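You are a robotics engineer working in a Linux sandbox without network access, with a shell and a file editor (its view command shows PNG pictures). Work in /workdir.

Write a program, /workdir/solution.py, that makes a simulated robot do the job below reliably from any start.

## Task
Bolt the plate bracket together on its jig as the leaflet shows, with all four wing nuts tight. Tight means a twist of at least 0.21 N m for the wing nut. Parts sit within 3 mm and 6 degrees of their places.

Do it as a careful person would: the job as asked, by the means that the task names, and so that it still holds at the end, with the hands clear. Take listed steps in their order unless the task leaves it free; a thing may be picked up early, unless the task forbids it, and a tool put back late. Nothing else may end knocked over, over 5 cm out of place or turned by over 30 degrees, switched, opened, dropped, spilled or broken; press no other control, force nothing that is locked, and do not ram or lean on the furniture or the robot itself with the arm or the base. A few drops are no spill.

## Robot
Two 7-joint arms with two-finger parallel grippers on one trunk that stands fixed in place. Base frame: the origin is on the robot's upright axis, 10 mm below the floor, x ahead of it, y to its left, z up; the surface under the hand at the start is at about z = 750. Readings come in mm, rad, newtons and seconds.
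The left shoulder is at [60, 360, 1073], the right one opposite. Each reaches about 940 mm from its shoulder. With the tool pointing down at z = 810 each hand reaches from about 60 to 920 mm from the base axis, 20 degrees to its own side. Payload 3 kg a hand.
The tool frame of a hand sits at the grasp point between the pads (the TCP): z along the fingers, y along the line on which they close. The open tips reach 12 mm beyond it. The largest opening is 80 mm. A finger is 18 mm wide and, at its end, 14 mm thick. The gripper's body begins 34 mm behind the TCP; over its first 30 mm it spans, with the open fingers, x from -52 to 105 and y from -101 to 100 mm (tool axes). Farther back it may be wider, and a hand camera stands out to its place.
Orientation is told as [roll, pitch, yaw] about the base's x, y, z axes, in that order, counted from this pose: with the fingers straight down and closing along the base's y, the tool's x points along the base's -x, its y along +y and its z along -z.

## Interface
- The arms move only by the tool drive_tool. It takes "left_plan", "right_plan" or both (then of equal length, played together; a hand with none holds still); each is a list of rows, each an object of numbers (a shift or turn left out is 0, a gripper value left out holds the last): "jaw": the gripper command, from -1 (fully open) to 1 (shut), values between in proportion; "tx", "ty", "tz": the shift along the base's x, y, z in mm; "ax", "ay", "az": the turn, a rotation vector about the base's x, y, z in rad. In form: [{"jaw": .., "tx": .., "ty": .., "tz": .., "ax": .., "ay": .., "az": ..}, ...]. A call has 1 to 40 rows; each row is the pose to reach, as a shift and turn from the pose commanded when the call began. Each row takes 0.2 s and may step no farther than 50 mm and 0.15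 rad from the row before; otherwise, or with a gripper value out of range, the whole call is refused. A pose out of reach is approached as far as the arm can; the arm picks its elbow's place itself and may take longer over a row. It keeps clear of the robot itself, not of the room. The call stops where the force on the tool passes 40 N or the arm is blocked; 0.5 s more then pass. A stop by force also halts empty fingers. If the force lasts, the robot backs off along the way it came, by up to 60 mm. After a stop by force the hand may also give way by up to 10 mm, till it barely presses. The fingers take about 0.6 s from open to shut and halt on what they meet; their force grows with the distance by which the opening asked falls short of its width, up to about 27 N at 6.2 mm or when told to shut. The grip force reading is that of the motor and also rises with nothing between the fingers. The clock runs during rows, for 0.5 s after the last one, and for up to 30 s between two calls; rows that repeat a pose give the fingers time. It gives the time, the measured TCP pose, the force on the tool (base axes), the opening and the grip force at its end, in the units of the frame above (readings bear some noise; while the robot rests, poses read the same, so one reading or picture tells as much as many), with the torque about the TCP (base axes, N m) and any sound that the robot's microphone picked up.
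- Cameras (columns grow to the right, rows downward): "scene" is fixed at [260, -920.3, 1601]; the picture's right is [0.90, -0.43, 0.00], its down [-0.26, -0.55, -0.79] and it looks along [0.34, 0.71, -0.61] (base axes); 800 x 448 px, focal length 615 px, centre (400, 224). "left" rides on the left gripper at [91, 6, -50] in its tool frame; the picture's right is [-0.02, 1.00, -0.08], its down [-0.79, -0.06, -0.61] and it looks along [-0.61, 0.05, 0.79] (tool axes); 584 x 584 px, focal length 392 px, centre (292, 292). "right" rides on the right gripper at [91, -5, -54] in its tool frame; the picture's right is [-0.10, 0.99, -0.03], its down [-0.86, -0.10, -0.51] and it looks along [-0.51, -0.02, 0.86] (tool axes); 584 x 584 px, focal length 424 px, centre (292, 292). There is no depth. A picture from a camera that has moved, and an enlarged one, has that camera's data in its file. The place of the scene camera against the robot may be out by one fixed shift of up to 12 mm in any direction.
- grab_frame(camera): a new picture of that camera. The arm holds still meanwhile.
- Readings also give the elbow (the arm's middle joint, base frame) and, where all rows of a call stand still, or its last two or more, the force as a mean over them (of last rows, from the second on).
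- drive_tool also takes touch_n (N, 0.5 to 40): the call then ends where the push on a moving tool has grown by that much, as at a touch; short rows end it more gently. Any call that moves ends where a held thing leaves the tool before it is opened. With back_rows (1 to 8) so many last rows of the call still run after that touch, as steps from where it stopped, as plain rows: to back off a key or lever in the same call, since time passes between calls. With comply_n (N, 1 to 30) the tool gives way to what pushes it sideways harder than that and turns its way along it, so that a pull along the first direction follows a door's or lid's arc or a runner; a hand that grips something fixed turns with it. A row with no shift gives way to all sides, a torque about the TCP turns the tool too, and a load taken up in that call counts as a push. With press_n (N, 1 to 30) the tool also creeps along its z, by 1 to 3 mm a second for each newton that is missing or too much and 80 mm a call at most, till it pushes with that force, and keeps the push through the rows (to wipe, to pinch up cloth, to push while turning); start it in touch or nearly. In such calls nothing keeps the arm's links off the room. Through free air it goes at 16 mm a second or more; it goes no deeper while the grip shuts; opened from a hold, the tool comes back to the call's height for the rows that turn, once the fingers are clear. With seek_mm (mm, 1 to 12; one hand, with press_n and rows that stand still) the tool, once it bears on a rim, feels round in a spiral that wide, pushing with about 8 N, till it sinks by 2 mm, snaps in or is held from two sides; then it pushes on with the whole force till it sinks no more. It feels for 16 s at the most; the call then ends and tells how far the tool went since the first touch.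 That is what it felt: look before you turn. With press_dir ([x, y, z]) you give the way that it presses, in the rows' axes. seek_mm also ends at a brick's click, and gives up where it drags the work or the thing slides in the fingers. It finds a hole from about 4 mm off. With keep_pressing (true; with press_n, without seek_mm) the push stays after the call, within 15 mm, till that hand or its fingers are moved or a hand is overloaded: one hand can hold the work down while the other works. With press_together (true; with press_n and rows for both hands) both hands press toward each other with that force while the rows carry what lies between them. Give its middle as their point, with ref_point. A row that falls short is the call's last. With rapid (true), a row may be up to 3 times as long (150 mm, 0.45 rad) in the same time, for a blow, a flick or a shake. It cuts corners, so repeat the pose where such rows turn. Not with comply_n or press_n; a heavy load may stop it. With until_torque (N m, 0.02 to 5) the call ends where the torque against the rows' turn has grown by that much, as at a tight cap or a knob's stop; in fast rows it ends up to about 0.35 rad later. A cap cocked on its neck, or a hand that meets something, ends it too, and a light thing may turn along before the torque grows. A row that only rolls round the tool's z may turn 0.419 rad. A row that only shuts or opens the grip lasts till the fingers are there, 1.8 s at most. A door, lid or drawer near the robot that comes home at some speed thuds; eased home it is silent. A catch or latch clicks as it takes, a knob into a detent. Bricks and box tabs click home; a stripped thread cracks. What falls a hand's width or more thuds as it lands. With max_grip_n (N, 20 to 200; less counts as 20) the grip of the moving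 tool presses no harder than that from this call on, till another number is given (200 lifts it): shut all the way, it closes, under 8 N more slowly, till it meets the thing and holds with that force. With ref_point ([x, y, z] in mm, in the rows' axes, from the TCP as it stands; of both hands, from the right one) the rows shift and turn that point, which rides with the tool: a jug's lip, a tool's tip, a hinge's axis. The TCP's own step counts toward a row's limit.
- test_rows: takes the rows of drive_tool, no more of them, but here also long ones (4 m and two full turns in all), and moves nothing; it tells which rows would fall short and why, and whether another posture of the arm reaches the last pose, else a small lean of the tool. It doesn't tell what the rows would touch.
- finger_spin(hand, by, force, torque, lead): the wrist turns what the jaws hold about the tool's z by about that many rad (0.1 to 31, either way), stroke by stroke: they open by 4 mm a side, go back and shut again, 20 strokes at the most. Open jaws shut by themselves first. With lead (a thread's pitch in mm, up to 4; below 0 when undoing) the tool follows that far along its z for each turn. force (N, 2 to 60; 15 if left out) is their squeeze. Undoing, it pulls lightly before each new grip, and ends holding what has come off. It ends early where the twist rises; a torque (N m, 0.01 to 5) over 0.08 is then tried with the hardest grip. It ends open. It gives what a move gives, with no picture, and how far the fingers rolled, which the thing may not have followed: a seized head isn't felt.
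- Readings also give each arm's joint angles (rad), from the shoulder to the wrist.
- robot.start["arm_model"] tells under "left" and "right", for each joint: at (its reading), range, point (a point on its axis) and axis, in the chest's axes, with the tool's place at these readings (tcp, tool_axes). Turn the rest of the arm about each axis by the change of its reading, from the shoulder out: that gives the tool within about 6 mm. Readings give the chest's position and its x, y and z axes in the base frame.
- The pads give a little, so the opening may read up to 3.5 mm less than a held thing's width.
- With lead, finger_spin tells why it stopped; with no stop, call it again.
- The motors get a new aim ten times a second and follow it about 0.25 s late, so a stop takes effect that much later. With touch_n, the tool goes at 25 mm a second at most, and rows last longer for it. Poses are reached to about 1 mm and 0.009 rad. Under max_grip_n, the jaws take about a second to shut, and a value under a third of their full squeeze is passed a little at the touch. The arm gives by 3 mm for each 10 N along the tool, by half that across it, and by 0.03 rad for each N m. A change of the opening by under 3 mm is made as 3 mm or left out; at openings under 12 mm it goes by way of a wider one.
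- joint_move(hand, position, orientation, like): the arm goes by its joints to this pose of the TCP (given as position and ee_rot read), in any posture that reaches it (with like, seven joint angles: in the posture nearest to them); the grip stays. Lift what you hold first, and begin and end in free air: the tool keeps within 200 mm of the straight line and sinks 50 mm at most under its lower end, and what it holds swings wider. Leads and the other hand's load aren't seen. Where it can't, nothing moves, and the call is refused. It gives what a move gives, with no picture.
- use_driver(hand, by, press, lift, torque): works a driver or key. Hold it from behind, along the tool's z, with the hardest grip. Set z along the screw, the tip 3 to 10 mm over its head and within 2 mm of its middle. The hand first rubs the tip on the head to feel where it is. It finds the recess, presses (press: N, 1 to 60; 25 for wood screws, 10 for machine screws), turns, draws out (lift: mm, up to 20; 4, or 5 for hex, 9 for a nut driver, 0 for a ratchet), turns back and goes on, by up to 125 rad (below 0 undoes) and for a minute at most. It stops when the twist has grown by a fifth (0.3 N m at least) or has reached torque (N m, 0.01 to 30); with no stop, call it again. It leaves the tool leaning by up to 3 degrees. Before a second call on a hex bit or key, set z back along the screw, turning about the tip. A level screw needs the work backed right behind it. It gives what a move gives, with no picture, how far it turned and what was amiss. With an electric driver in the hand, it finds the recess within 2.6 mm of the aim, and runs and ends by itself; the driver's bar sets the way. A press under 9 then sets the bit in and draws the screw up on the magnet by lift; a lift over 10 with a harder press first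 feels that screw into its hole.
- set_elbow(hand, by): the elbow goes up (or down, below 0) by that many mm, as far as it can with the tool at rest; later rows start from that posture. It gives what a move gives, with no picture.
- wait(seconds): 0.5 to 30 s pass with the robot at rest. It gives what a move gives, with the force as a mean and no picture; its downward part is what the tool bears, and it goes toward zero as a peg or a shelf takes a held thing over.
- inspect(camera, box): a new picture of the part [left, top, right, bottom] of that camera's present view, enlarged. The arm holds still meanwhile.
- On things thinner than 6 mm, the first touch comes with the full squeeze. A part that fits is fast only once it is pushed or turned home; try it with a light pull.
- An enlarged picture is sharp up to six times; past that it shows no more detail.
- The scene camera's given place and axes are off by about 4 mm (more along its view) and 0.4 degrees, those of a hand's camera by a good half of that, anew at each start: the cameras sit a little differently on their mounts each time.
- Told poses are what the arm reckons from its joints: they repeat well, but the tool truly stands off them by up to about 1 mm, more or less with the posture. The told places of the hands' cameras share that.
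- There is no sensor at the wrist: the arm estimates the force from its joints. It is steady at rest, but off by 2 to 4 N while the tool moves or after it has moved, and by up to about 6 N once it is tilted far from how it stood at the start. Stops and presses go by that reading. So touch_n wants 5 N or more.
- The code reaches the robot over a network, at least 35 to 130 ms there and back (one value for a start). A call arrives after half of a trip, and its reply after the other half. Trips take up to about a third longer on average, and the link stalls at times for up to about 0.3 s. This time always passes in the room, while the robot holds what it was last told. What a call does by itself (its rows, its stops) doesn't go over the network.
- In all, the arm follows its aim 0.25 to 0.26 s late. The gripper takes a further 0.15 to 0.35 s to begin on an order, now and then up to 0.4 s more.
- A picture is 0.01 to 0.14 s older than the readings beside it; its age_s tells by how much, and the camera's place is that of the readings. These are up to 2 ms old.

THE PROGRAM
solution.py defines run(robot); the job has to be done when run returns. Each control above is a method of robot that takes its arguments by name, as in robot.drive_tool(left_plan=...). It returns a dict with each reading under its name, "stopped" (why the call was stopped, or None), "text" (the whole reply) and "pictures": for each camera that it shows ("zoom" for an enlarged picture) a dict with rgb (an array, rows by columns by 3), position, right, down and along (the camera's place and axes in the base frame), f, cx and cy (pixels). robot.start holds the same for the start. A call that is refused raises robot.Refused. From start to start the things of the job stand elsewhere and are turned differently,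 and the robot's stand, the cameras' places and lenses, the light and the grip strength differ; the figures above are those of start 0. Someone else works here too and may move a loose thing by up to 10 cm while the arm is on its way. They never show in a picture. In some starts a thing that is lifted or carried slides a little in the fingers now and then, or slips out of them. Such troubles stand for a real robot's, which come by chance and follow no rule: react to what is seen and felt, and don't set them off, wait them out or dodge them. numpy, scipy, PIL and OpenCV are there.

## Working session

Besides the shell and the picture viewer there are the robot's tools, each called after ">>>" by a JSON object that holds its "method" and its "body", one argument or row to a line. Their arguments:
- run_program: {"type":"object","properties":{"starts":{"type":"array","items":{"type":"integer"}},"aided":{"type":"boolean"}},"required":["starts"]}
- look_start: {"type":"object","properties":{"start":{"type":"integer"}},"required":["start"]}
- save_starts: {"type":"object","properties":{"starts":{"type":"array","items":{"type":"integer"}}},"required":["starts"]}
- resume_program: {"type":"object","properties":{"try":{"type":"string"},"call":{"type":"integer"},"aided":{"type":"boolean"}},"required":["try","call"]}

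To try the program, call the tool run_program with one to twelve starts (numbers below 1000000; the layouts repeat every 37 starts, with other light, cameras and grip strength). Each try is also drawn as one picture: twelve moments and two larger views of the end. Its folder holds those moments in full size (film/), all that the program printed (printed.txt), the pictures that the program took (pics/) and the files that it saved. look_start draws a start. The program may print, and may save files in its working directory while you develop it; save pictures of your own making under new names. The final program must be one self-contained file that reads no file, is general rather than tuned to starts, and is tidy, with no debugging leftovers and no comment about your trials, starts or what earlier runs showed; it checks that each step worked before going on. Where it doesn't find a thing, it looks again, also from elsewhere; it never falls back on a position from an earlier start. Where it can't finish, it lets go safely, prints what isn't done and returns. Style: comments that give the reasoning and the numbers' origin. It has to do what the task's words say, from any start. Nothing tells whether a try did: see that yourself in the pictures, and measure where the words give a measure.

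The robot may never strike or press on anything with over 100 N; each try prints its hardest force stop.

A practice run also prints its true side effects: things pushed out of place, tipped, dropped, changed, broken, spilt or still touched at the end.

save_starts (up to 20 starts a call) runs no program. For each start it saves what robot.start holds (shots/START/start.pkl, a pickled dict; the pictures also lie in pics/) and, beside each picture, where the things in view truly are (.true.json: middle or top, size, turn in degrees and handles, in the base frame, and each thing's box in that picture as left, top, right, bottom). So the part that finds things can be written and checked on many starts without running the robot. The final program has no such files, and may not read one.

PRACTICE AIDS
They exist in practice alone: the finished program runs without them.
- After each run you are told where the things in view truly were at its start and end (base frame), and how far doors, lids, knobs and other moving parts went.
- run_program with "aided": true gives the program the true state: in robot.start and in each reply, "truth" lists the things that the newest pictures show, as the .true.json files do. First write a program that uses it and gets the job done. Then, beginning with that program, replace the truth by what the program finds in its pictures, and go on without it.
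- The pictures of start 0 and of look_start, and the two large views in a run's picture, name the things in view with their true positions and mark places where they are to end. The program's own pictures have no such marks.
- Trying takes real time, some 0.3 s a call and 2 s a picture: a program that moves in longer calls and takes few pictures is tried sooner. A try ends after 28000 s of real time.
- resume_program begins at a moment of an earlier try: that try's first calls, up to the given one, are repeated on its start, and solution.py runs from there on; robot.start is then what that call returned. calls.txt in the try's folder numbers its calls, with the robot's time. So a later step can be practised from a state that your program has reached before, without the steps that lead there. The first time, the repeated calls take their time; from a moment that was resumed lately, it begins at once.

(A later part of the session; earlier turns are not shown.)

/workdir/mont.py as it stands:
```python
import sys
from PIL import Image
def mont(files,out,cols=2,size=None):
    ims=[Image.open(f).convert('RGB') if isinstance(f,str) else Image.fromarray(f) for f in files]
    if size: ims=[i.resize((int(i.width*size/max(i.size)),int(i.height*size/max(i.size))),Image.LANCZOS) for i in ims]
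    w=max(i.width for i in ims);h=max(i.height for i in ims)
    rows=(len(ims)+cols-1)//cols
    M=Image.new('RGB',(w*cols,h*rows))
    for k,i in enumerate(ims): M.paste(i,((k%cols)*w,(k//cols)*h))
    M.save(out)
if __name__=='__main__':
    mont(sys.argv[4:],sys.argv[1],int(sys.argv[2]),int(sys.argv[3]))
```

```bash
cd /workdir && cat src/j_run.py
```

```text
# ---------------------------------------------------------------------------
# The job.
# ---------------------------------------------------------------------------

def steps():
    """The leaflet's steps: each part's kind and its seat in the board's frame."""
    for y in STATIONS:
        yield BOLT, shift(0, y, SOCKET_FLOOR)
    z = SOCKET_TOP
    for kind in (PLATE, LINER, SPACER, PLATE, WASHER, NUT):
        for y in (0,) if kind in SHEETS else STATIONS:
            yield kind, shift(0, y, z)
        z += kind.height


class Job(Fitter):
    def __init__(self, robot):
        super().__init__(robot)
        self.troubles = (Setback, robot.Refused)
        self.tight = []
        self.touched = []  # parts that may have been pushed
        self.nudges = 0  # since the last good grip; each goes farther than the one before

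    def open_steps(self):
        return [(kind, seat) for kind, seat in steps()
                if not any(np.array_equal(part.seat, seat) for part in self.bench.fitted)]

    def arm_at(self, seat):
        """The nearest arm that has measured a seat."""
        arms = [arm for arm in self.arms if seat[1, 3] in arm.stations or len(arm.stations) == len(STATIONS)]
        return min(arms, key=lambda arm: np.linalg.norm(apply(self.bench.board, seat[:3, 3]) - arm.shoulder))

    def plan(self, part, arms, others=None):
        """A planner for a part and its best move: a part that isn't wanted now is only shifted."""
        kind, seat = self.open_steps()[0]
        planner = Planner(self.bench, self.arms, part, seat, others)
        return planner, planner.move(arms, (FIT, STAND, SHIFT) if part.kind is kind else (SHIFT,))

    def candidates(self, kind):
        """Groups of parts that may be moved next, the most urgent first: what has fallen
        onto the jig, the parts of the wanted kind, and what keeps the fingers from those."""
        loose = self.bench.loose
        wanted = [part for part in loose if part.kind is kind]
        yield [part for part in loose if self.bench.on_jig(part) and part.kind in SHEETS]
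        yield [part for part in loose if self.bench.on_jig(part)]
        yield [part for part in wanted if part.staged]
        yield wanted
        for part in wanted:
            if self.plan(part, self.arms, self.bench.fitted)[1].grip:
                yield from ([other] for other in self.bench.beside(part, 50))

    def choose(self, kind, seat):
        """The part to look at closely and move next, and the arm for that."""
        for parts in self.candidates(kind):
            parts = [self.bench.topmost(part) for part in parts]
            for part in parts:
                if part.kind is kind and np.linalg.norm((part.pose - self.bench.board @ seat)[:3, 3]) < 8:
                    return part, self.arm_at(seat)
            moves = [move for move in (self.plan(part, self.arms)[1] for part in parts) if move.grip]
            if moves:
                move = min(moves, key=lambda move: move.cost + np.linalg.norm((move.part.pose - self.bench.board)[:2, 3]) / 999)
                return move.part, move.grip.arm
            for part in parts:
                if not part.stuck:  # a closer look may still show a way to move it
                    return part, self.nearest_arm(part.middle)
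        for part in [part for part in self.bench.loose if part.kind is kind]:
            self.bench.strike(part)  # so that it is looked for afresh
        raise Setback(f"no {kind.name} was found that can be taken")

    def advance(self):
        """Make one move toward the first open step: find a part, measure it, and fit it or set it down."""
        bench, (kind, seat) = self.bench, self.open_steps()[0]
        while self.touched:
            if (part := self.touched.pop()) in bench.loose:
                with contextlib.suppress(Setback):
                    self.locate(self.nearest_arm(part.middle), part)
        if not (bench.searched and any(part.kind is kind for part in bench.loose)):
            near = bench.last_loss
            self.survey(SHEETS, near)
            self.survey(SMALL_PARTS, near)
            bench.last_loss, bench.searched, bench.fruitless = near, True, bool(bench.missing(SMALL_PARTS))
        part, arm = self.choose(kind, seat)
        self.locate(arm, part)
        if part.kind is kind and seated(kind, part.pose, self.seat_for(arm, seat)):
            return self.note_fitted(part, seat)
        return self.handle(part, arm)

    def handle(self, part, arm):
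        planner, move = self.plan(part, [arm])
        if move.grip is None:
            planner, move = self.plan(part, self.arms)
        self.touched = self.bench.beside(part, 5) + [part]
        if (move.grip is None or len(part.failed_grips) > 2) and (nudge := planner.nudge(25 * self.nudges)):
            self.nudges += 1
            self.nudge(part, *nudge)
            return self.check_jig(nudge.arm)
        if move.grip is None:
            part.stuck = True
            raise Setback(f"the {part.kind.name} can't be moved as it lies")
        self.pick(part, move.grip)
        self.touched.remove(part)
        self.nudges = 0
        if move.use == FIT:
            return self.fit(planner, move.grip.arm)
        return self.set_down(planner, move.grip.arm, move.use)

    def empty_hands(self):
        """After a setback: lift the hand clear and set down what it holds."""
        for arm in list(self.out):
            part, pose = arm.load, arm.pose
            self.rise(arm)
            if part and arm.width < 1:
                part.pose, arm.load = pose @ arm.hold, None
                seat = self.bench.board @ self.open_steps()[0][1]
                if np.linalg.norm((part.pose - seat)[:2, 3]) < 3:  # it may have fallen into place
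                    part.pose = seat
                else:
                    self.bench.strike(part)
            if arm.load:
                self.set_down(Planner(self.bench, self.arms, part, self.open_steps()[0][1]), arm, SHIFT)

    def right_stack(self):
        """Till the top plate stiffens it, a knock can leave the stack tipped over in the shallow
        sockets. Fingers that close round a bolt's end, without gripping, stand it up again."""
        bench = self.bench
        top = [part for part in bench.fitted if part.kind in SHEETS][-1]
        arm = self.arm_at(top.seat)
        seat = self.seat_for(arm, top.seat)
        for y in STATIONS[1:3]:
            pose = self.measure(arm, top.shape, top.pose, (3, 3, 3, 0.1, 0.1, 0.03), top)
            if pose is not None and seated(top.kind, pose, seat):
                return
            over = arm.stations[y] @ shift(0, 0, 40 + FINGERTIP)  # tipped by 45 degrees, a bolt's end is 45 mm high
            strain, tool = min((within_reach(arm, over @ yaw @ DOWN) for yaw in YAWS[6::12]), key=lambda entry: entry[0])
            if np.isinf(strain) or bench.relief(bench.loose).under(tool[:3, 3] + grid(40, 4)).max() > bench.level + 35:
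                return
            self.travel(arm, tool, 80)
            if self.lower(arm, tool, 25) < SAG:
                for opening in np.linspace(56, 14 if bench.fitted[-1] is top else 22, 6):
                    arm.set_opening(opening)
                arm.set_opening(70)
            self.rise(arm)

    def check_stack(self):
        """See that what can be knocked off the jig is still in place: the bolts till a plate
        is on them, and the nuts. What has come off counts as lost."""
        fitted = self.bench.fitted
        if sum(part.kind is PLATE for part in fitted) == 1:
            self.right_stack()
        for part in [part for part in fitted if part.kind is NUT or len(fitted) <= BOLT.count]:
            arm = self.arm_at(part.seat)
            pose = self.measure(arm, part.shape, part.pose, (3, 3, 2, 0.05, 0.05, 1.2 if part.kind is NUT else 0.2), part)
            if pose is not None and seated(part.kind, pose, self.seat_for(arm, part.seat)):
                part.pose = pose
            else:
                self.bench.strike(part)

    def slack_nuts(self):
        return [part for part in self.bench.fitted if part.kind is NUT and part not in self.tight]

    def tighten(self):
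        """Tighten the next nut, from the middle outward. From its bolt's tip that takes six turns."""
        nut = min(self.slack_nuts(), key=lambda part: abs(part.seat[1, 3]))
        arm = self.arm_at(nut.seat)
        for _ in range(16):
            if self.stroke(arm, nut, self.seat_for(arm, nut.seat), 0.3):
                self.tight.append(nut)
                return
        raise Setback("a wing nut doesn't come tight")

    def work_left(self):
        return len(self.open_steps()) + NUT.count - sum(nut in self.bench.fitted for nut in self.tight)

    def persist(self, action, tries, done=lambda: True):
        """Repeat an action till it is done, recovering from its setbacks."""
        troubled = near_jig = False
        for _ in range(tries):
            try:
                if troubled:
                    self.empty_hands()
                    if all(arm.jig_seen is not None for arm in self.arms):
                        self.check_jig(self.nearest_arm(self.bench.board[:3, 3]))
                if near_jig:
                    self.check_stack()
                troubled = near_jig = False
                action()
                if done():
                    return
            except self.troubles as trouble:
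                print(f"Trying again: {trouble}.")
                troubled = True
                places = [inverse(self.bench.board) @ arm.pose for arm in self.out]
                near_jig |= any(BRACKET.distance(place[None, :3, 3])[0] < 100 for place in places)
        raise Setback("too many tries have failed")

    def work(self):
        self.persist(self.find_bench, 3)
        for _ in range(3):
            while left := self.work_left():
                self.persist(lambda: self.advance() if self.open_steps() else self.tighten(), 14,
                             lambda: self.work_left() < left)
            self.persist(self.check_stack, 3)
            if not self.work_left():
                return
        raise Setback("the wing nuts don't stay on")

    def withdraw(self):
        self.empty_hands()
        for arm in list(self.out):
            self.park(arm)


def run(robot):
    job = Job(robot)
    try:
        job.work()
        print("The bracket is bolted together, with all four wing nuts tight.")
    except Setback as setback:
        unfitted = collections.Counter(kind.name for kind, _ in job.open_steps())
        print(f"Not finished: {setback}. Parts still to fit: {dict(unfitted)}. Wing nuts tight: {len(job.tight)} of 4.")
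    for _ in range(3):
        with contextlib.suppress(*job.troubles):
            job.withdraw()
            break
```

```bash
cd /workdir && cat src/i_job.py
```

```text
# ---------------------------------------------------------------------------
# Handling the parts.
# ---------------------------------------------------------------------------

TOUCH = 8.0  # N; the force estimate drifts by up to 4 N in a move
SAG = 3.5  # a touch may come so early: stretched out, an arm hangs about 2 mm lower than it reckons
STRADDLE = 14.0  # an opening just wider than a nut's hub
BACKLASH = 26 * DEG  # fingers that straddle the wings turn so far before their edges meet them
TWIST = 0.45  # N m; the task asks for 0.21, and the estimate is off by up to 0.2


def seated(kind, pose, seat):
    """Whether a part is on its seat. A nut may be anywhere on its bolt's end, and is given the benefit
    of the doubt: beside the bolt it would be 9.5 mm off, and taken up again it would lift the bracket."""
    off = inverse(seat) @ pose
    aside, above, lean = (6, 7, 12) if kind is NUT else (2.5, 2, 2) if kind in SHEETS else (3.5, 2, 5)
    return (np.linalg.norm(off[:2, 3]) < aside and -2 < off[2, 3] < above and abs(off[2, 2]) > np.cos(lean * DEG)
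            and (kind not in SHEETS or abs(off[1, 0]) < 2 * DEG))


class Fitter(Lookout):
    def lower(self, arm, pose, guarded=14.0):
        """Go down to a pose, feeling for a touch on the last part. Gives by how much it fell short."""
        above = shift(0, 0, guarded) @ pose
        if arm.aim[2, 3] > above[2, 3] + 1 and (stopped := arm.drive([above], stride=25, rest=1)):
            raise Setback(f"the {arm.side} arm was stopped on its way down: {stopped}")
        # The force estimate may jump by itself; only a real touch comes again at the same height.
        height = np.inf
        while arm.pose[2, 3] < height - 1 and arm.pose[2, 3] > pose[2, 3] + 0.7:
            height = arm.pose[2, 3]
            if not arm.drive([pose], stride=3.5, rest=1, touch_n=TOUCH) or self.lost(arm):
                break
        return arm.pose[2, 3] - pose[2, 3]

    def rise(self, arm):
        """Straight up, slowly while the fingers are beside other things."""
        top = self.aloft(arm, arm.aim)
        steps = [shift(0, 0, lift) @ arm.aim for lift in (3, 9, 20) if arm.aim[2, 3] + lift < top[2, 3]]
        if stopped := arm.drive(steps + [top], stride=25, rest=1):
            raise Setback(f"the {arm.side} arm was stopped on its way up: {stopped}")
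        if np.abs(arm.error(top) / AIM_STEP).max() > 1.7:  # a search for a hole leaves the commanded pose elsewhere
            arm.aim = arm.pose

    @staticmethod
    def lost(arm):
        return arm.load and arm.width < arm.grip.width - 4.5  # the pads give by up to 3.5 mm

    def check_place(self, arm, part):
        """Someone may have moved the part while the arm was on its way."""
        view = self.close_up(arm, apply(part.pose, part.shape.corners), 10)
        pose, support = fit([view], part.shape, part.pose, (1, 1, 1, 0.02, 0.02, 0.02), 1.5)
        if support < HINTED or np.linalg.norm(apply(pose, part.shape.middle) - part.middle) > 2 + part.shape.radius / 60:
            raise Setback(f"the {part.kind.name} isn't as it was seen")

    def pick(self, part, grip):
        arm, name = grip.arm, part.kind.name
        part.failed_grips.append(grip.tool)  # so that a second try is made another way
        self.travel(arm, grip.tool, grip.opening)
        self.check_place(arm, part)
        if self.lower(arm, grip.tool) > SAG:
            raise Setback(f"the fingers met something on their way to the {name}")
        arm.set_opening(0)
        hold = inverse(arm.pose) @ part.pose
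        hold[1, 3] = (inverse(grip.tool) @ part.pose)[1, 3]  # the fingers have centred it
        # A nut that is taken by one wing swivels till the pads span about 10 mm, which is good enough to shift it.
        least = 6 if part.kind is NUT and grip.width < 20 else grip.width - 4
        # No part weighs 6 N: what pulls harder than that is fast on the board.
        if (not least < arm.width < grip.width + 1.5
                or arm.drive([shift(0, 0, 6) @ arm.aim], stride=3, rest=1) or arm.force[2] < -6):
            arm.set_opening(grip.opening)
            raise Setback(f"the fingers didn't take the {name} as planned")
        arm.load, arm.grip, arm.hold = part, grip._replace(width=min(grip.width, arm.width + 2)), hold
        arm.skyline = self.bench.skyline(part)
        self.rise(arm)

    def nudge(self, part, arm, tool, way, press):
        """Push or drag a part with the shut fingers. Where it ends up is looked for afresh."""
        self.travel(arm, tool, 0)
        if self.lower(arm, tool) > SAG:
            raise Setback(f"the fingers met something on their way to the {part.kind.name}")
        feel = {"press_n": press, "press_dir": [0, 0, -1]} if press else {"touch_n": TOUCH}
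        arm.drive([tool] * 3 + [shift(way) @ tool], stride=4, **feel)
        arm.aim = arm.pose
        part.pose = shift((arm.pose - tool)[:3, 3]) @ part.pose
        self.bench.strike(part)
        arm.drive([shift(2 * UP - 3 * unit(way) * (not press)) @ arm.aim], rest=1)
        self.rise(arm)

    def check_hold(self, arm, also=()):
        """See how the part sits in the fingers. Gives the picture and how far (mm) it has slid."""
        part = arm.load
        if self.lost(arm):
            raise Setback(f"the {part.kind.name} has slipped")
        view = arm.look(np.vstack([apply(arm.pose @ arm.hold, part.shape.corners), *also]), 7)
        # In the tool's frame: the pads leave a part free to slide along them and to swing between them.
        inner = view.seen_from(arm.pose)
        hold, support = fit([inner], part.shape, arm.hold, (0.4, 0.4, 0.5, 0.02, 0.03, 0.1), 1.2)
        if support < 0.65:
            guesses = [about((0, 0, 6), turn(0, angle, 0)) @ arm.hold for angle in np.linspace(-0.4, 0.4, 17)]
            other = search([inner], part.shape, guesses, grid(8, 0.7, (0, 2)), (2, 0.4, 2, 0.05, 0.1, 0.2), 0.7, 8)
            if other[1] > support + 0.08:
                hold, support = other
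        if support < HINTED:
            raise Setback(f"the {part.kind.name} isn't seen in the fingers")
        slid = np.linalg.norm((hold - arm.hold)[:3, 3]) + 20 * np.linalg.norm((hold - arm.hold)[:3, 2])
        arm.hold = hold
        return view, slid

    def let_go(self, arm):
        arm.load.pose = arm.pose @ arm.hold
        arm.set_opening(max(16, arm.grip.width + 2 * PLAY))
        arm.load = None
        self.rise(arm)

    def set_down(self, planner, arm, use):
        """Set the held part down at a free place, and see how it comes to rest."""
        part, guarded = arm.load, 14
        if part.kind in SHEETS:  # taken by one end it may hang down, and must be lifted higher
            with contextlib.suppress(Setback):
                self.check_hold(arm)
        for step in range(2):  # plan again once it is known how the part sits in the fingers
            tool = planner.release(arm.grip, arm.hold, use)[1]
            if tool is None and use == STAND:
                return self.set_down(planner, arm, SHIFT)
            tool = arm.grip.tool if tool is None else tool
            if step == 0 or np.abs(arm.error(self.aloft(arm, tool)) / AIM_STEP).max() > 5:
                self.travel(arm, tool)
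            if step == 0:
                try:
                    self.check_hold(arm)
                except Setback:  # however it hangs there, the touch tells when it is down
                    guarded = 45
        self.lower(arm, tool, guarded)
        self.let_go(arm)
        part.staged, part.failed_grips = True, []
        if part.kind not in SHEETS:
            seen = self.bench.identify(arm.look(part.middle, 40), part.middle, [part.kind])
            if not seen:
                self.bench.strike(part)
                raise Setback(f"the {part.kind.name} isn't where it was let go")
            self.bench.settle(part, seen.pose)
            part.eye = seen.eye

    def seat_for(self, arm, seat):
        """A seat's pose as this arm reckons it: on a socket, or on the line through all four."""
        y, z = seat[1:3, 3]
        if y in arm.stations:
            return arm.stations[y] @ shift(0, 0, z)
        stations = max((other.stations for other in (arm, *self.arms)), key=len)
        slope, middle = np.polyfit(list(stations), [pose[:3, 3] for pose in stations.values()], 1)
        return shift(middle) @ turn(0, 0, heading(slope) - np.pi / 2) @ seat

    def line_up(self, planner, arm):
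        """Bring the part 2.5 mm over the socket or the bolts. Gives how far it then has to go down."""
        kind = arm.load.kind
        tool = planner.release(arm.grip, arm.hold, FIT)[1]
        if tool is None:
            raise Setback(f"the {kind.name} can't be fitted as it is held")
        seat = self.seat_for(arm, planner.seat)
        planned = inverse(self.bench.board @ planner.seat) @ tool @ arm.hold
        entry = (SOCKET_TOP if kind is BOLT else SOCKET_FLOOR + BOLT_LENGTH) - planner.seat[2, 3] - planned[2, 3]
        self.travel(arm, tool)
        if kind is BOLT and (stopped := arm.drive([shift(0, 0, entry + 14) @ tool], stride=25, rest=2)):
            raise Setback(f"the {arm.side} arm was stopped over the socket: {stopped}")
        if kind in SHEETS:
            self.check_hold(arm)
        else:
            # In one picture of both, the camera's errors cancel.
            shape = {BOLT: SOCKET, NUT: BOLT_IN_WASHER}.get(kind, BOLT_TIP)
            guess = seat @ shift(0, 0, (0 if kind is BOLT else SOCKET_FLOOR) - planner.seat[2, 3])
            view, slid = self.check_hold(arm, [apply(guess, shape.corners)])
            if slid > 2.5:  # one picture can't tell well how far it slid along the line of sight
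                raise Setback(f"the {kind.name} has slid in the fingers")
            view.screens.append((kind.shape, arm.pose @ arm.hold))
            pose, support = search([view], shape, [guess], grid(2, 0.4), (0.7, 0.7, 0.3, 1e-3, 1e-3, 1e-3), 0.5)
            if support > HINTED:
                seat = shift(pose[:3, 3] - guess[:3, 3]) @ seat
        tool = within_reach(arm, seat @ planned @ inverse(arm.hold))[1]
        tool[:3, 3] += (seat @ planned)[:3, 3] - (tool @ arm.hold)[:3, 3]
        if not np.isfinite(arm.strain(tool) + crowding(planner.relief, tool, tool[None, :3, 3])):
            raise Setback(f"the {kind.name} can't be fitted as it is held")
        if stopped := arm.settle_at(shift(0, 0, entry + 2.5) @ tool):
            raise Setback(f"the {arm.side} arm was stopped over the jig: {stopped}")
        return entry + 2.5

    def insert(self, arm, way):
        """Lower the lined-up part by that many mm, feeling for the hole if it bears on a rim."""
        kind, goal = arm.load.kind, shift(0, 0, -way) @ arm.aim
        # A bolt's head on the socket's rim yields only a few newtons before it is at depth: aim lower.
        deeper = shift(0, 0, -1.5 if kind is BOLT else 0)
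        for seek in (False, True):
            if not seek or arm.drive([arm.aim], rest=2, press_n=6, seek_mm=2.5):
                self.lower(arm, deeper @ placed(arm.aim, np.r_[arm.aim[:2, 3], goal[2, 3]]), way + 10)
            # What is 4 mm down its bolts slides the rest of the way by itself.
            if self.lost(arm) or arm.pose[2, 3] - goal[2, 3] < max(1.5, way - 6.5):
                if seek and kind is BOLT:  # the search goes on a little after the head is in, and cocks the bolt
                    arm.aim = arm.pose
                    arm.drive([goal], stride=2, rest=1)
                return self.let_go(arm)
        raise Setback(f"the {kind.name} didn't go down onto its seat")

    def start_nut(self, arm, seat):
        """Press the lined-up nut onto its bolt and turn it as far as the wrist goes, then spin
        it down to a turn or two short of its seat. A nut that clamps the light bracket before
        the others are on would let the hand tip it off their bolts."""
        nut = arm.load
        arm.drive([shift(0, 0, -4) @ arm.aim], stride=1, rest=1)  # 0.7 mm of lead-in; the rest gives 2.5 N
        angle = np.ptp(arm.roll_range) - 1.4
        arm.spin(angle, PITCH * angle / (2 * np.pi), 0.3)
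        self.let_go(arm)
        nut.pose = placed(nut.pose, apply(seat, (0, 0, 4.9)))
        for _ in range(7):
            if self.stroke(arm, nut, seat, 0.4):
                break

    def stroke(self, arm, nut, seat, step):
        """Turn a nut on by half a turn, in rows of that many rad. Open fingers push against
        its wings: pinched by their tips, it would slip at 0.2 N m. Gives whether it is tight."""
        def over_wings(roll):
            middle = np.r_[seat[:2, 3], max(nut.pose[2, 3], seat[2, 3]) + NUT.height + 3]
            tool = within_reach(arm, arm.posed(middle + FINGERTIP * UP, roll=roll))[1]
            tool = placed(tool, middle) @ shift(0, 0, -FINGERTIP)
            return tool @ turn(0, 0, wrap(heading(tool[:3, 0]) - heading(nut.pose[:3, 0]), np.pi))

        tool = over_wings(arm.wound_back + 0.2 - np.pi / 2)
        if np.linalg.norm((tool - arm.aim)[:2, 3]) > 3:
            self.travel(arm, tool, STRADDLE)
        arm.spin(arm.roll - arm.attitude(tool)[1], opening=STRADDLE)
        view = arm.look(apply(nut.pose, NUT.shape.corners), 10)
        guesses = [placed(yaw @ half, nut.pose[:3, 3]) for yaw in YAWS[:12] for half in (np.eye(4), turn(0, 0, 0.13))]
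        pose, support = search([view], NUT.shape, guesses, grid(3, 0.6), (1, 1, 0.5, 0.02, 0.02, 0.1), 0.6)
        if support < HINTED:
            raise Setback("the wing nut isn't seen on its bolt")
        nut.pose = placed(turn(0, 0, heading(pose[:3, 0])), nut.pose[:3, 3])
        tool = over_wings(min(arm.attitude(tool)[1], arm.roll_range[1] - 0.35 - np.pi / 2))
        if stopped := arm.settle_at(shift(0, 0, -9.5) @ tool, [tool, shift(0, 0, -4) @ tool]):  # 2 mm short of the hub
            raise Setback(f"the {arm.side} arm was stopped beside a wing nut: {stopped}")
        before = arm.roll
        tight = self.wrench(arm, max(before - np.pi - BACKLASH, arm.roll_range[0] + 0.4), step)
        turned = max(0, before - arm.roll - BACKLASH)
        nut.pose = shift(0, 0, -PITCH * turned / (2 * np.pi)) @ nut.pose @ turn(0, 0, -turned)
        eased = arm.aim @ turn(0, 0, -0.27)
        if arm.drive([eased, shift(0, 0, 10) @ eased], STRADDLE + 6, stride=5):  # the call ends as the wings come free
            arm.drive([shift(0, 0, 10) @ eased], STRADDLE + 6, stride=5)
        return tight

    @staticmethod
    def wrench(arm, end, step):
        """Roll on to an end, or till the nut bears the twist with the arm at rest. The twist grows
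        by only 0.004 N m a degree, and it dips as the jaws give and close again: so go on in steps."""
        arm.idle_torques.append(arm.torque[2])
        arm.spin(arm.roll - end, 0, step, until_torque=TWIST)
        while not (tight := arm.torque[2] - np.mean(arm.idle_torques) > TWIST) and arm.roll > end + 0.05:
            before = arm.roll
            if (stopped := arm.spin(0.1)) and arm.roll > before - 0.01:
                raise Setback(f"the {arm.side} arm was stopped turning a wing nut: {stopped}")
        return tight

    def fit(self, planner, arm):
        """Fit the held part. If one picture doesn't show it on its seat, it stays among the loose ones."""
        part, seat = arm.load, self.seat_for(arm, planner.seat)
        way = self.line_up(planner, arm)
        part.staged = True
        if part.kind is NUT:
            return self.start_nut(arm, seat)
        self.insert(arm, way)
        part.pose = seat @ turn(0, 0, heading((inverse(seat) @ part.pose)[:3, 0]))
        view = self.close_up(arm, apply(part.pose, part.shape.corners), 10)
        pose, support = fit([view], part.shape, part.pose, (0.5, 0.5, 3, 0.05, 0.05, 0.05), 3)
        if support > SEEN and seated(part.kind, pose, seat):
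            self.note_fitted(part, planner.seat)

    def note_fitted(self, part, seat):
        part.seat = seat
        self.bench.loose.remove(part)
        self.bench.fitted.append(part)
```

```bash
cd /workdir && python3 mont.py tmp/m.png 2 500 runs/046_start195/d0312.jpg runs/046_start195/d0314.jpg runs/046_start195/d0327.jpg runs/046_start195/d0329.jpg; ls runs/046_start195 | head -30
```

```text
calls.txt
d0306.jpg
d0309.jpg
d0312.jpg
d0314.jpg
d0327.jpg
d0329.jpg
d0342.jpg
d0344.jpg
d0346.jpg
d0353.jpg
d0359.jpg
d0361.jpg
d0363.jpg
d0365.jpg
d0371.jpg
d0373.jpg
d0379.jpg
d0381.jpg
d0383.jpg
d0390.jpg
d0396.jpg
d0398.jpg
d0400.jpg
d0402.jpg
d0408.jpg
d0410.jpg
d0416.jpg
d0418.jpg
d0420.jpg
```

View /workdir/tmp/m.png

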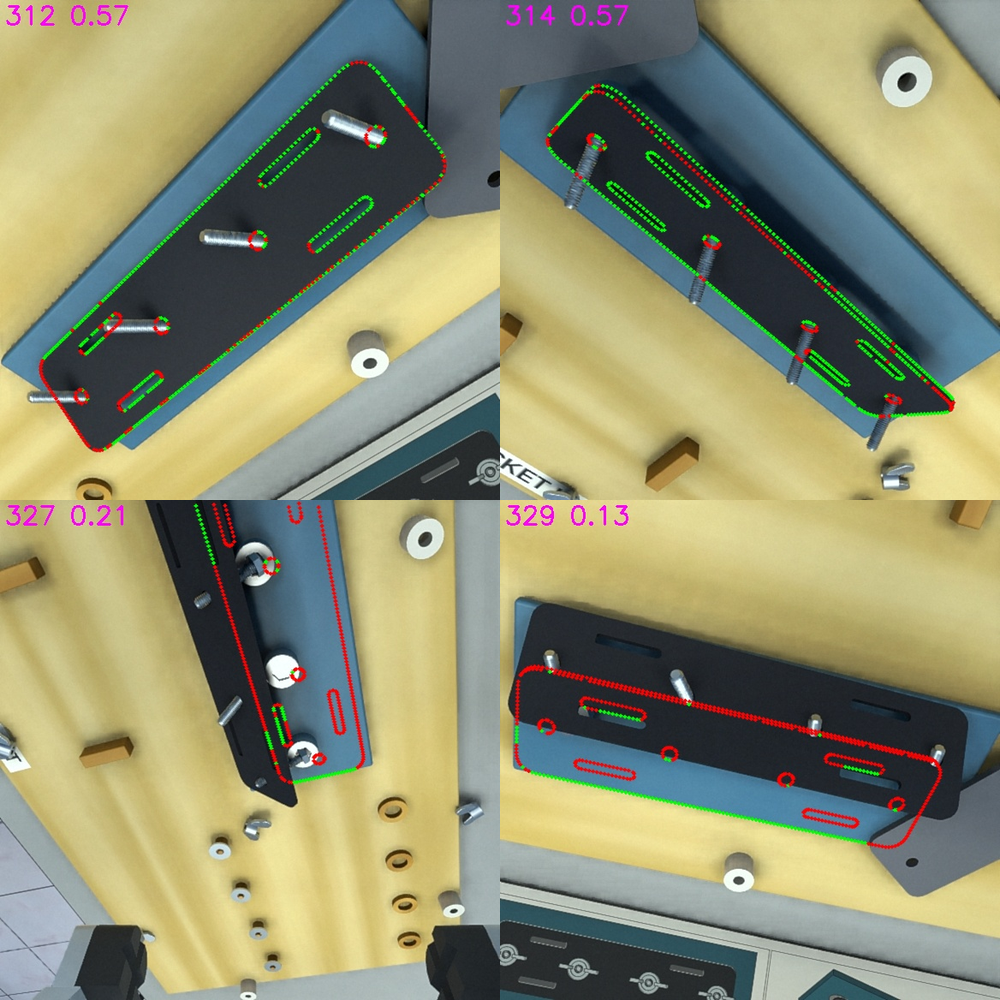

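```bash
cd /workdir && cat src/a_base.py src/c_kit.py src/e_arm.py
```

```text
import collections
import contextlib
import copy
import functools
import itertools

import cv2
import numpy as np
from scipy.ndimage import maximum_filter1d
from scipy.optimize import least_squares, linprog
from scipy.spatial.transform import Rotation

# ---------------------------------------------------------------------------
# Poses: 4x4 matrices in the base frame, mm and rad.
# ---------------------------------------------------------------------------

UP = np.array([0.0, 0.0, 1.0])
DEG = np.pi / 180


def shift(x, y=None, z=None):
    pose = np.eye(4)
    pose[:3, 3] = x if y is None else (x, y, z)
    return pose


def turn(x, y=None, z=None):
    pose = np.eye(4)
    pose[:3, :3] = cv2.Rodrigues(np.array(x if y is None else (x, y, z), float))[0]
    return pose


def inverse(pose):
    back = np.eye(4)
    back[:3, :3] = pose[:3, :3].T
    back[:3, 3] = -pose[:3, :3].T @ pose[:3, 3]
    return back


def apply(pose, points):
    return np.asarray(points, float) @ pose[:3, :3].T + pose[:3, 3]


def rotvec(pose):
    return Rotation.from_matrix(pose[:3, :3]).as_rotvec()


def placed(pose, point):
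    """The pose's orientation at another point."""
    pose = pose.copy()
    pose[:3, 3] = point
    return pose


def about(point, rotation):
    """The motion that turns things about a point."""
    return shift(point) @ rotation @ shift(-np.asarray(point))


def unit(vector):
    return vector / np.maximum(np.linalg.norm(vector, axis=-1, keepdims=True), 1e-9)


def wrap(angle, period=2 * np.pi):
    return (angle + period / 2) % period - period / 2


def heading(vector):
    return np.arctan2(vector[1], vector[0])


def tilt(pose):
    return np.arccos(np.clip(pose[2, 2], -1, 1))


def aligning(a, b):
    """The shortest turn that takes direction a to direction b."""
    axis = np.cross(a, b)
    return turn(unit(axis) * np.arctan2(np.linalg.norm(axis), np.dot(a, b)))


DOWN = turn(0, np.pi, 0)  # fingers straight down, hand camera on the robot's side
YAWS = [turn(0, 0, k * 15 * DEG) for k in range(24)]


# ---------------------------------------------------------------------------
# The kit, measured in close-up pictures. A part's frame has its origin in the
# middle of its foot and z up as it is assembled. The board's frame lies on the
# board's top under the middle of the jig, y along the row of sockets.
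# ---------------------------------------------------------------------------

HEX = 1 / np.sqrt(3)  # a hexagon's corner radius for each mm across its flats
STATIONS = (-90.0, -30.0, 30.0, 90.0)  # sockets along the jig, holes along the plates
TABLE = -9.0
TABLE_EDGE = -255.0
TABLE_END = 580.0
JIG_TOP = 10.0
SOCKET_TOP = 21.6
SOCKET_FLOOR = 17.8
REST_TOP = 14.0
PEG_TOP = 9.7
BOLT_LENGTH = 38.8
BRACKET_TOP = 73.0  # that of a wing nut on its bolt's tip
PITCH = 1.0  # of an M6 thread
PEGS = [shift(-86, -170 - 58 * k, 0) for k in range(4)]
WOOD_RINGS = [shift(55, -170 - 58 * k, 0) for k in range(4)]
CRADLES = [shift(-136, 0, REST_TOP)] + [shift(-40, y, REST_TOP) @ turn(0, 0, np.pi / 2) for y in (200, 310)]
RESTS = [cradle @ shift(0, y, -REST_TOP) for cradle in CRADLES for y in (-60, 60)]  # two bear each sheet
LABEL = oblong(9, 60, 0, 0, -210.5)
SLOT_RIMS = [oblong(2.5, 15, 3, 2.4, x, y) for x in (-17, 17) for y in (-60, 60)]
WING = np.array([(4, 1.1), (10.9, 3.3), (16.1, 11.1), (15.3, 14.8), (13.4, 16.5), (9.1, 15.9), (4, 6.1)])


def tube(radius, bore, height):
    """The solid and the two rims of a bored cylinder."""
    return [prism(ring(radius, 0), height)], [(ring(bore, 0), -UP), (ring(bore, height), UP)]


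def sheet(thickness, slots):
    holes = [ring(3.6, thickness, 24, 0, y) for y in STATIONS]
    return Shape([prism(oblong(28, 104, 0, 9), thickness)], [(rim, UP) for rim in holes + slots], 2.0)


def wing_nut():
    hub, rims = tube(6.5, 3.25, 8.0)
    wings = [tuple(np.c_[side * WING[:, 0], np.full(len(WING), y), WING[:, 1]] for y in (-1.27, 1.27))
             for side in (1, -1)]
    return Shape(hub + wings, rims)


def bolt_end(length, radius=3.0):
    """The chamfered end of a bolt's shank, as far as it stands out."""
    chamfer = ring(radius, BOLT_LENGTH + 2 - radius)
    return [(ring(radius, BOLT_LENGTH - length), chamfer), (chamfer, ring(2, BOLT_LENGTH))]


class BoltShape(Shape):
    """A camera sees into a lying bolt's thread: the outline is ragged, and slimmer on average."""

    def __init__(self):
        head = [prism(ring(10 * HEX, 0, 6), 3.9)]
        super().__init__(head + bolt_end(BOLT_LENGTH - 3.9))
        self.slim = Shape(head + bolt_end(BOLT_LENGTH - 3.9, 2.7))

    def ragged(self, pose):
        return abs(pose[2, 2]) < 0.8

    def edges(self, pose, eye):
        return self.slim.edges(pose, eye) if self.ragged(pose) else super().edges(pose, eye)

    @staticmethod
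    def thread(pose, eye):
        """Points all over the shank, and the way that the thread runs there."""
        across = np.tile(unit(np.cross(pose[:3, 2], pose[:3, 3] - eye)), (70, 1))
        axis = apply(pose, np.outer(np.linspace(6, BOLT_LENGTH - 2, 70), UP))
        return axis + np.resize((-1.6, 0, 1.6), (70, 1)) * across, across


def leaflet():
    """A card that leans back, with the frame and the dark panel that are printed on it."""
    lean = turn(0, -60 * DEG, 0)
    drawn = [oblong(133, 205, 0, 0, 141), oblong(34, 92.5, 0, 0, 46, -102.5)]
    return Shape([tuple(apply(lean, face) for face in block((0, 305), (-214, 214), (-1, 0)))],
                 [(apply(lean, outline), lean[:3, 2]) for outline in drawn], 6)


BOARD = Shape([block((-225, 104), (-389, 389), (TABLE, 0))], [(LABEL, UP)], 2)
JIG = Shape([block((-45, 45), (-120, 120), (0, JIG_TOP))]
            + [prism(ring(10.4, JIG_TOP, 24, 0, y), SOCKET_TOP - JIG_TOP) for y in STATIONS], spacing=4)
BRACKET = Shape([block((-45, 45), (-120, 120), (0, BRACKET_TOP))], spacing=50)
SOCKET = Shape([prism(ring(10.4, JIG_TOP), SOCKET_TOP - JIG_TOP)], [(ring(10.6 * HEX, SOCKET_TOP, 6), UP)], 0.6)
WOOD_RING = Shape(*tube(11, 6.5, 5))
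PEG = Shape([prism(ring(5.3, 0), PEG_TOP), prism(ring(2.3, PEG_TOP), 2)])
REST = Shape([block((-24, 24), (-5, 5), (0, REST_TOP))])
LEAFLET = leaflet()
SLOTS = Shape([prism(rim, 0.01) for rim in SLOT_RIMS], spacing=2)
BOLT_TIP = Shape(bolt_end(6), spacing=0.4)
# Bolt and washer are of one metal, so the bolt's end alone is hard to make out on it.
BOLT_IN_WASHER = Shape(bolt_end(6.4) + [prism(ring(9, BOLT_LENGTH - 8), 1.6)], [(ring(3.3, BOLT_LENGTH - 6.4), UP)], 0.5)


class Kind:
    """A kind of part: how many there are, in how many turns about its axis it looks the
    same (24 for round), and how else it can lie or lean, as (tilt, roll) in degrees."""

    def __init__(self, name, shape, count, fold, lying=(), leaning=()):
        self.name, self.shape, self.count, self.fold = name, shape, count, fold
        self.height = shape.corners[:, 2].max()
        yaws = [turn(0, 0, yaw * DEG) for yaw in np.arange(0, 360, 7.5 if self.height > 30 else 15)]
        self.standing = [self.resting(yaw) for yaw in YAWS[:24 // fold]]
        self.lying, self.leaning = ([self.resting(yaw @ turn(0, lean * DEG, 0) @ turn(0, 0, roll * DEG))
                                     for lean, roll in attitudes for yaw in yaws] for attitudes in (lying, leaning))
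        self.steady_tilts = np.array([0] + [lean * DEG for lean, _ in lying])

    def rests_level(self, pose, slack=8):
        """Whether the part could stay in this attitude on a level top, give or take so many degrees."""
        return np.abs(self.steady_tilts - tilt(pose)).min() < slack * DEG

    def resting(self, attitude):
        """The pose with its middle over the origin and its lowest point on z = 0."""
        pose = placed(attitude, 0) @ shift(-self.shape.middle)
        return shift(0, 0, -apply(pose, self.shape.corners)[:, 2].min()) @ pose


BOLT = Kind("bolt", BoltShape(), 4, 6, [(93.4, 30)], [(lean, 30) for lean in (20, 45, 70, 116, 140, 165)])
PLATE = Kind("plate", sheet(3, SLOT_RIMS), 2, 2)
LINER = Kind("liner", sheet(5, []), 1, 2)
SPACER = Kind("spacer", Shape(*tube(9, 3.5, 16)), 4, 24, [(90, 0)], [(lean, 0) for lean in range(15, 90, 15)])
WASHER = Kind("washer", Shape(*tube(9, 3.3, 1.6)), 4, 24, [], [(lean, 0) for lean in range(15, 75, 15)])
NUT = Kind("wing nut", wing_nut(), 4, 2,  # it rests on its hub and one wing, both wings, or the wings alone
           [(90, 73), (90, 90), (90, 107), (120, 90), (180, 0)],
           itertools.product(range(20, 161, 28), range(0, 180, 30)))
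SHEETS, SMALL_PARTS = (PLATE, LINER), (BOLT, SPACER, WASHER, NUT)

# A part that is there has about 0.85 of its edges borne out; clutter seldom gives more than 0.45.
HINTED, SEEN, SURE = 0.38, 0.5, 0.72


class Part:
    def __init__(self, kind, pose, support, eye=None):
        self.kind, self.shape, self.pose, self.support = kind, kind.shape, pose, support
        self.eye = eye  # as long as it has been seen from one place only
        self.seat = None  # once it is fitted
        self.staged = False  # set down by the robot where it is easy to take
        self.failed_grips = []
        self.stuck = False  # no way to move it was found

    @property
    def middle(self):
        return apply(self.pose, self.shape.middle)

    @property
    def certain(self):
        """Whether one view is proof enough of it."""
        return self.support > SURE and self.kind.rests_level(self.pose)

    @property
    def upright(self):
        return tilt(self.pose) < 25 * DEG or self.kind in (PLATE, LINER, WASHER)


# ---------------------------------------------------------------------------
# An arm and its hand. The hand's solids follow the robot's data sheet.
# ---------------------------------------------------------------------------

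def skin(solids, spacing):
    """Points that cover the faces of four-sided solids."""
    points = []
    for low, high in solids:
        counts = [int(np.ceil(np.linalg.norm(corner - low[0]) / spacing)) + 1 for corner in (low[1], low[3], high[0])]
        shares = np.array(list(itertools.product(*[np.linspace(0, 1, count) for count in counts])))
        u, v, w = shares[((shares == 0) | (shares == 1)).any(1)].T[:, :, None]
        points.append(sum(share * (face[0] + u * (face[1] - face[0]) + v * (face[3] - face[0]))
                          for share, face in ((1 - w, low), (w, high))))
    return np.vstack(points)


FINGERTIP = 12.0  # beyond the TCP
PAD_TOP = -6.0  # above it the finger steps back
PAD = 9.0  # half a finger's width
AIM_STEP = np.array([0.8] * 3 + [0.0087] * 3)  # the smallest shifts and turns that the arm makes
FINGER = Shape([block((-PAD, PAD), (0, 14), (PAD_TOP, FINGERTIP)),
                (oblong(11, 6, -36, 0, 0, 21), oblong(10, 4, PAD_TOP, 0, 0, 11.5))], spacing=50)
FINGER_SKIN = np.vstack([skin(FINGER.solids[:1], 3), skin(FINGER.solids[1:], 5)])
BODY_SKIN = np.vstack([skin([block((-31, 31), (-101, 101), (-100, -34)),  # the gripper's body
                             block((-52, -31), (-18, 18), (-85, -40)),  # its plug
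                             block((72, 113), (-26, 26), (-85, -48))], 8),  # the camera
                       skin([block((-48, 48), (-48, 48), (-250, -100))], 16)])  # the wrist


@functools.lru_cache(None)
def finger_skin(opening):
    points = FINGER_SKIN + (0, opening / 2, 0)
    return np.vstack([points, points * (-1, -1, 1)])


SHUT_TIPS = finger_skin(0)[finger_skin(0)[:, 2] == FINGERTIP]


class Setback(Exception):
    """A step went wrong; it may work after another look."""


class Arm:
    def __init__(self, robot, side):
        self.robot, self.side = robot, side
        self.read(robot.start)
        self.aim = self.pose  # the commanded pose, which the rows count from
        self.model = model = robot.start["arm_model"][side]
        self.shoulder = np.add(model["point"][0], robot.start["chest position"])
        self.roll_range = np.sort(np.array(model["range"][6]) * (1 if side == "left" else -1))
        self.wound_back = self.roll_range[1] - 0.8  # the roll from which nuts are turned
        self.easy_posture = self.joints
        picture = robot.start["pictures"].get(side) or robot.grab_frame(camera=side)["pictures"][side]
        self.mount = inverse(self.pose) @ camera_pose(picture)
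        self.focal, self.picture_size = picture["f"], len(picture["rgb"])
        self.correction = np.eye(4)  # of the camera's told mount
        self.stations = {}  # the sockets' poses as this arm's joints reckon them
        self.overview = self.jig_seen = None  # its place to look at the whole jig from, and the jig as seen from there
        self.idle_torques = []  # readings about the vertical with nothing to resist
        self.load = self.grip = self.hold = None  # the part in the hand, how it was taken, its pose in the tool's frame
        self.skyline = None  # the relief that the load is carried over

    def read(self, reply):
        self.pose = shift(reply[self.side + "_position"])
        self.pose[:3, :3] = Rotation.from_euler("xyz", reply[self.side + "_ee_rot"]).as_matrix() @ DOWN[:3, :3]
        self.force = np.array(reply[self.side + "_wrist_force"])
        self.torque = np.array(reply[self.side + "_torque"])
        self.width = reply[self.side + "_width"]
        self.joints = np.array(reply[self.side + "_joint angles"])
        return reply["stopped"]

    def bearing(self, point):
        return heading(point - self.shoulder)

    def attitude(self, pose):
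        """The tool's lean from the vertical (a rotation vector) and its roll about
        its own axis, counted from the arm's bearing as the last joint counts it."""
        lean = aligning(-UP, pose[:3, 2])
        roll = heading(-(inverse(lean) @ pose)[:3, 0]) - self.bearing(pose[:3, 3])
        return rotvec(lean), wrap(roll - self.roll_range.mean()) + self.roll_range.mean()

    @property
    def roll(self):
        return self.attitude(self.aim)[1]

    def posed(self, point, lean=(0, 0, 0), roll=0.0):
        return shift(point) @ turn(lean) @ turn(0, 0, self.bearing(point) + roll) @ DOWN

    def strain(self, pose):
        """0 for a pose that the arm takes with ease, about 1 for each joint near its limit,
        infinite beyond. The wrist lies 207 mm behind the TCP and 88 mm beside the tool's
        axis; upper arm and forearm span 719 mm. Close by, the forearm hangs steeply,
        and the wrist can't bend the tool outward past it."""
        along = pose[:3, 2]
        span = pose[:3, 3] - 207 * along - self.shoulder
        stretch = np.linalg.norm(span - 88 * unit(span - (span @ along) * along))
        roll = self.attitude(pose)[1]
        spare_roll = min(roll - self.roll_range[0], self.roll_range[1] - roll)
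        outward = np.arcsin(along[:2] @ unit(span[:2]))
        if not 240 < stretch < 712 or spare_roll < 0.25 or outward > np.interp(stretch, (300, 700), (10, 50)) * DEG:
            return np.inf
        return np.interp(stretch, (240, 330, 670, 712), (1, 0, 0, 1)) + np.interp(spare_roll, (0.25, 0.8), (1, 0))

    def effort(self, pose):
        """The seconds that it takes to get to a pose."""
        return max(np.linalg.norm(pose[:3, 3] - self.aim[:3, 3]) / 200, abs(self.attitude(pose)[1] - self.roll) / 0.7)

    def drive(self, poses, opening=None, stride=45.0, swing=0.14, rest=0, **options):
        """Go through the poses in rows of at most stride (mm) and swing (rad), then
        stand still for so many rows. Gives why the arm was stopped, or None."""
        path = [self.aim]
        for pose in poses:
            start = path[-1]
            way, angle = pose[:3, 3] - start[:3, 3], rotvec(pose @ inverse(start))
            count = int(max(1, np.ceil(np.linalg.norm(way) / stride), np.ceil(np.linalg.norm(angle) / swing)))
            path += [placed(turn(angle * share) @ start, start[:3, 3] + way * share)
                     for share in np.arange(1, count + 1) / count]
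        path = path[1:] + path[-1:] * rest
        for first in range(0, len(path), 40):
            part = path[first:first + 40]
            rows = [dict(zip(("tx", "ty", "tz", "ax", "ay", "az"),
                             np.r_[pose[:3, 3] - self.aim[:3, 3], rotvec(pose @ inverse(self.aim))].tolist()))
                    for pose in part]
            if opening is not None:
                rows[0]["jaw"] = float(1 - opening / 40)
            stopped = self.read(self.robot.drive_tool(**{self.side + "_plan": rows}, **options))
            self.aim = self.pose if stopped else part[-1]
            if stopped:
                return stopped
        return None

    def error(self, pose):
        return np.r_[pose[:3, 3] - self.pose[:3, 3], rotvec(pose @ inverse(self.pose))]

    def settle_at(self, pose, via=()):
        """Come as near to a pose in free air as the arm's steps allow; the aim keeps the correction."""
        stopped = self.drive([*via, pose], stride=12, rest=2)
        miss = self.error(pose)[:3]
        if not stopped and np.abs(miss[:2]).max() > 0.6:
            stopped = self.drive([shift(miss * (np.abs(miss) > 0.6)) @ pose], rest=2)
        return stopped

    def spin(self, angle, sink=0.0, step=0.4, opening=None, **options):
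        """Roll about the tool's axis, clockwise as seen from above, and sink by so many mm meanwhile."""
        shares = np.linspace(0, 1, 2 + int(abs(angle) / step))[1:]
        poses = [shift(0, 0, -sink * share) @ self.aim @ turn(0, 0, angle * share) for share in shares]
        try:
            return self.drive(poses, opening, swing=0.41, rest=2, **options)
        except self.robot.Refused:  # only rows that the robot counts as pure rolls may be so long
            return self.drive(poses, opening, rest=2, **options)

    @property
    def twisted(self):
        """Near its base the arm may swing its shoulder half round, and then works at its joints' limits."""
        return np.abs(self.joints[[0, 2]]).max() > 1.8

    def tool_at(self, joints):
        """The tool's pose at these joint angles."""
        model, pose = self.model, shift(self.robot.start["chest position"])
        for point, axis, angle in zip(model["point"], model["axis"], joints - model["at"]):
            pose = pose @ about(point, turn(angle * np.array(axis)))
        return pose @ np.r_[np.c_[np.transpose(model["tool_axes"]), model["tcp"]], [(0, 0, 0, 1)]]

    def swing(self, pose, joints):
        """Go to a pose by the joints, in the posture nearest to these angles, if the robot finds a way."""
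        orientation = Rotation.from_matrix((pose @ DOWN)[:3, :3]).as_euler("xyz")
        with contextlib.suppress(self.robot.Refused):
            stopped = self.read(self.robot.joint_move(hand=self.side, position=pose[:3, 3].tolist(),
                                                      orientation=orientation.tolist(), like=joints.tolist()))
            self.aim = self.pose if stopped else pose

    def reached(self, pose):
        """Whether the tool has come to a pose. If not, it is to go on from where it is."""
        there = np.abs(self.error(pose) / AIM_STEP).max() < 6
        self.aim = self.aim if there else self.pose
        return there

    def set_opening(self, opening):
        self.drive([self.aim], opening, rest=2)

    def outline(self):
        """Points of the hand and its load, in the tool's frame."""
        load = [apply(self.hold, self.load.shape.corners)] if self.load else []
        return np.vstack([BODY_SKIN, finger_skin(round(self.width)), *load])

    def fingers(self):
        return [(FINGER, self.pose @ turn(0, 0, angle) @ shift(0, self.width / 2, 0)) for angle in (0, np.pi)]

    def look(self, points, margin):
        """An enlarged picture of the points with a margin (mm) round them."""
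        local = apply(inverse(self.pose @ self.mount @ self.correction), np.atleast_2d(points))
        pixels = self.picture_size / 2 + self.focal * local[:, :2] / local[:, 2:]
        side = np.ptp(pixels, axis=0).max() + 2 * margin * self.focal / local[:, 2].min()
        side = int(np.clip(side, self.picture_size / 6, self.picture_size))  # sharp up to six times
        corner = np.clip((pixels.min(0) + pixels.max(0) - side) / 2, 0, self.picture_size - side).astype(int)
        picture = self.robot.inspect(camera=self.side, box=np.r_[corner, corner + side].tolist())["pictures"]["zoom"]
        return View(picture["rgb"], picture["f"], (picture["cx"], picture["cy"]),
                    camera_pose(picture) @ self.correction, self.fingers())
```

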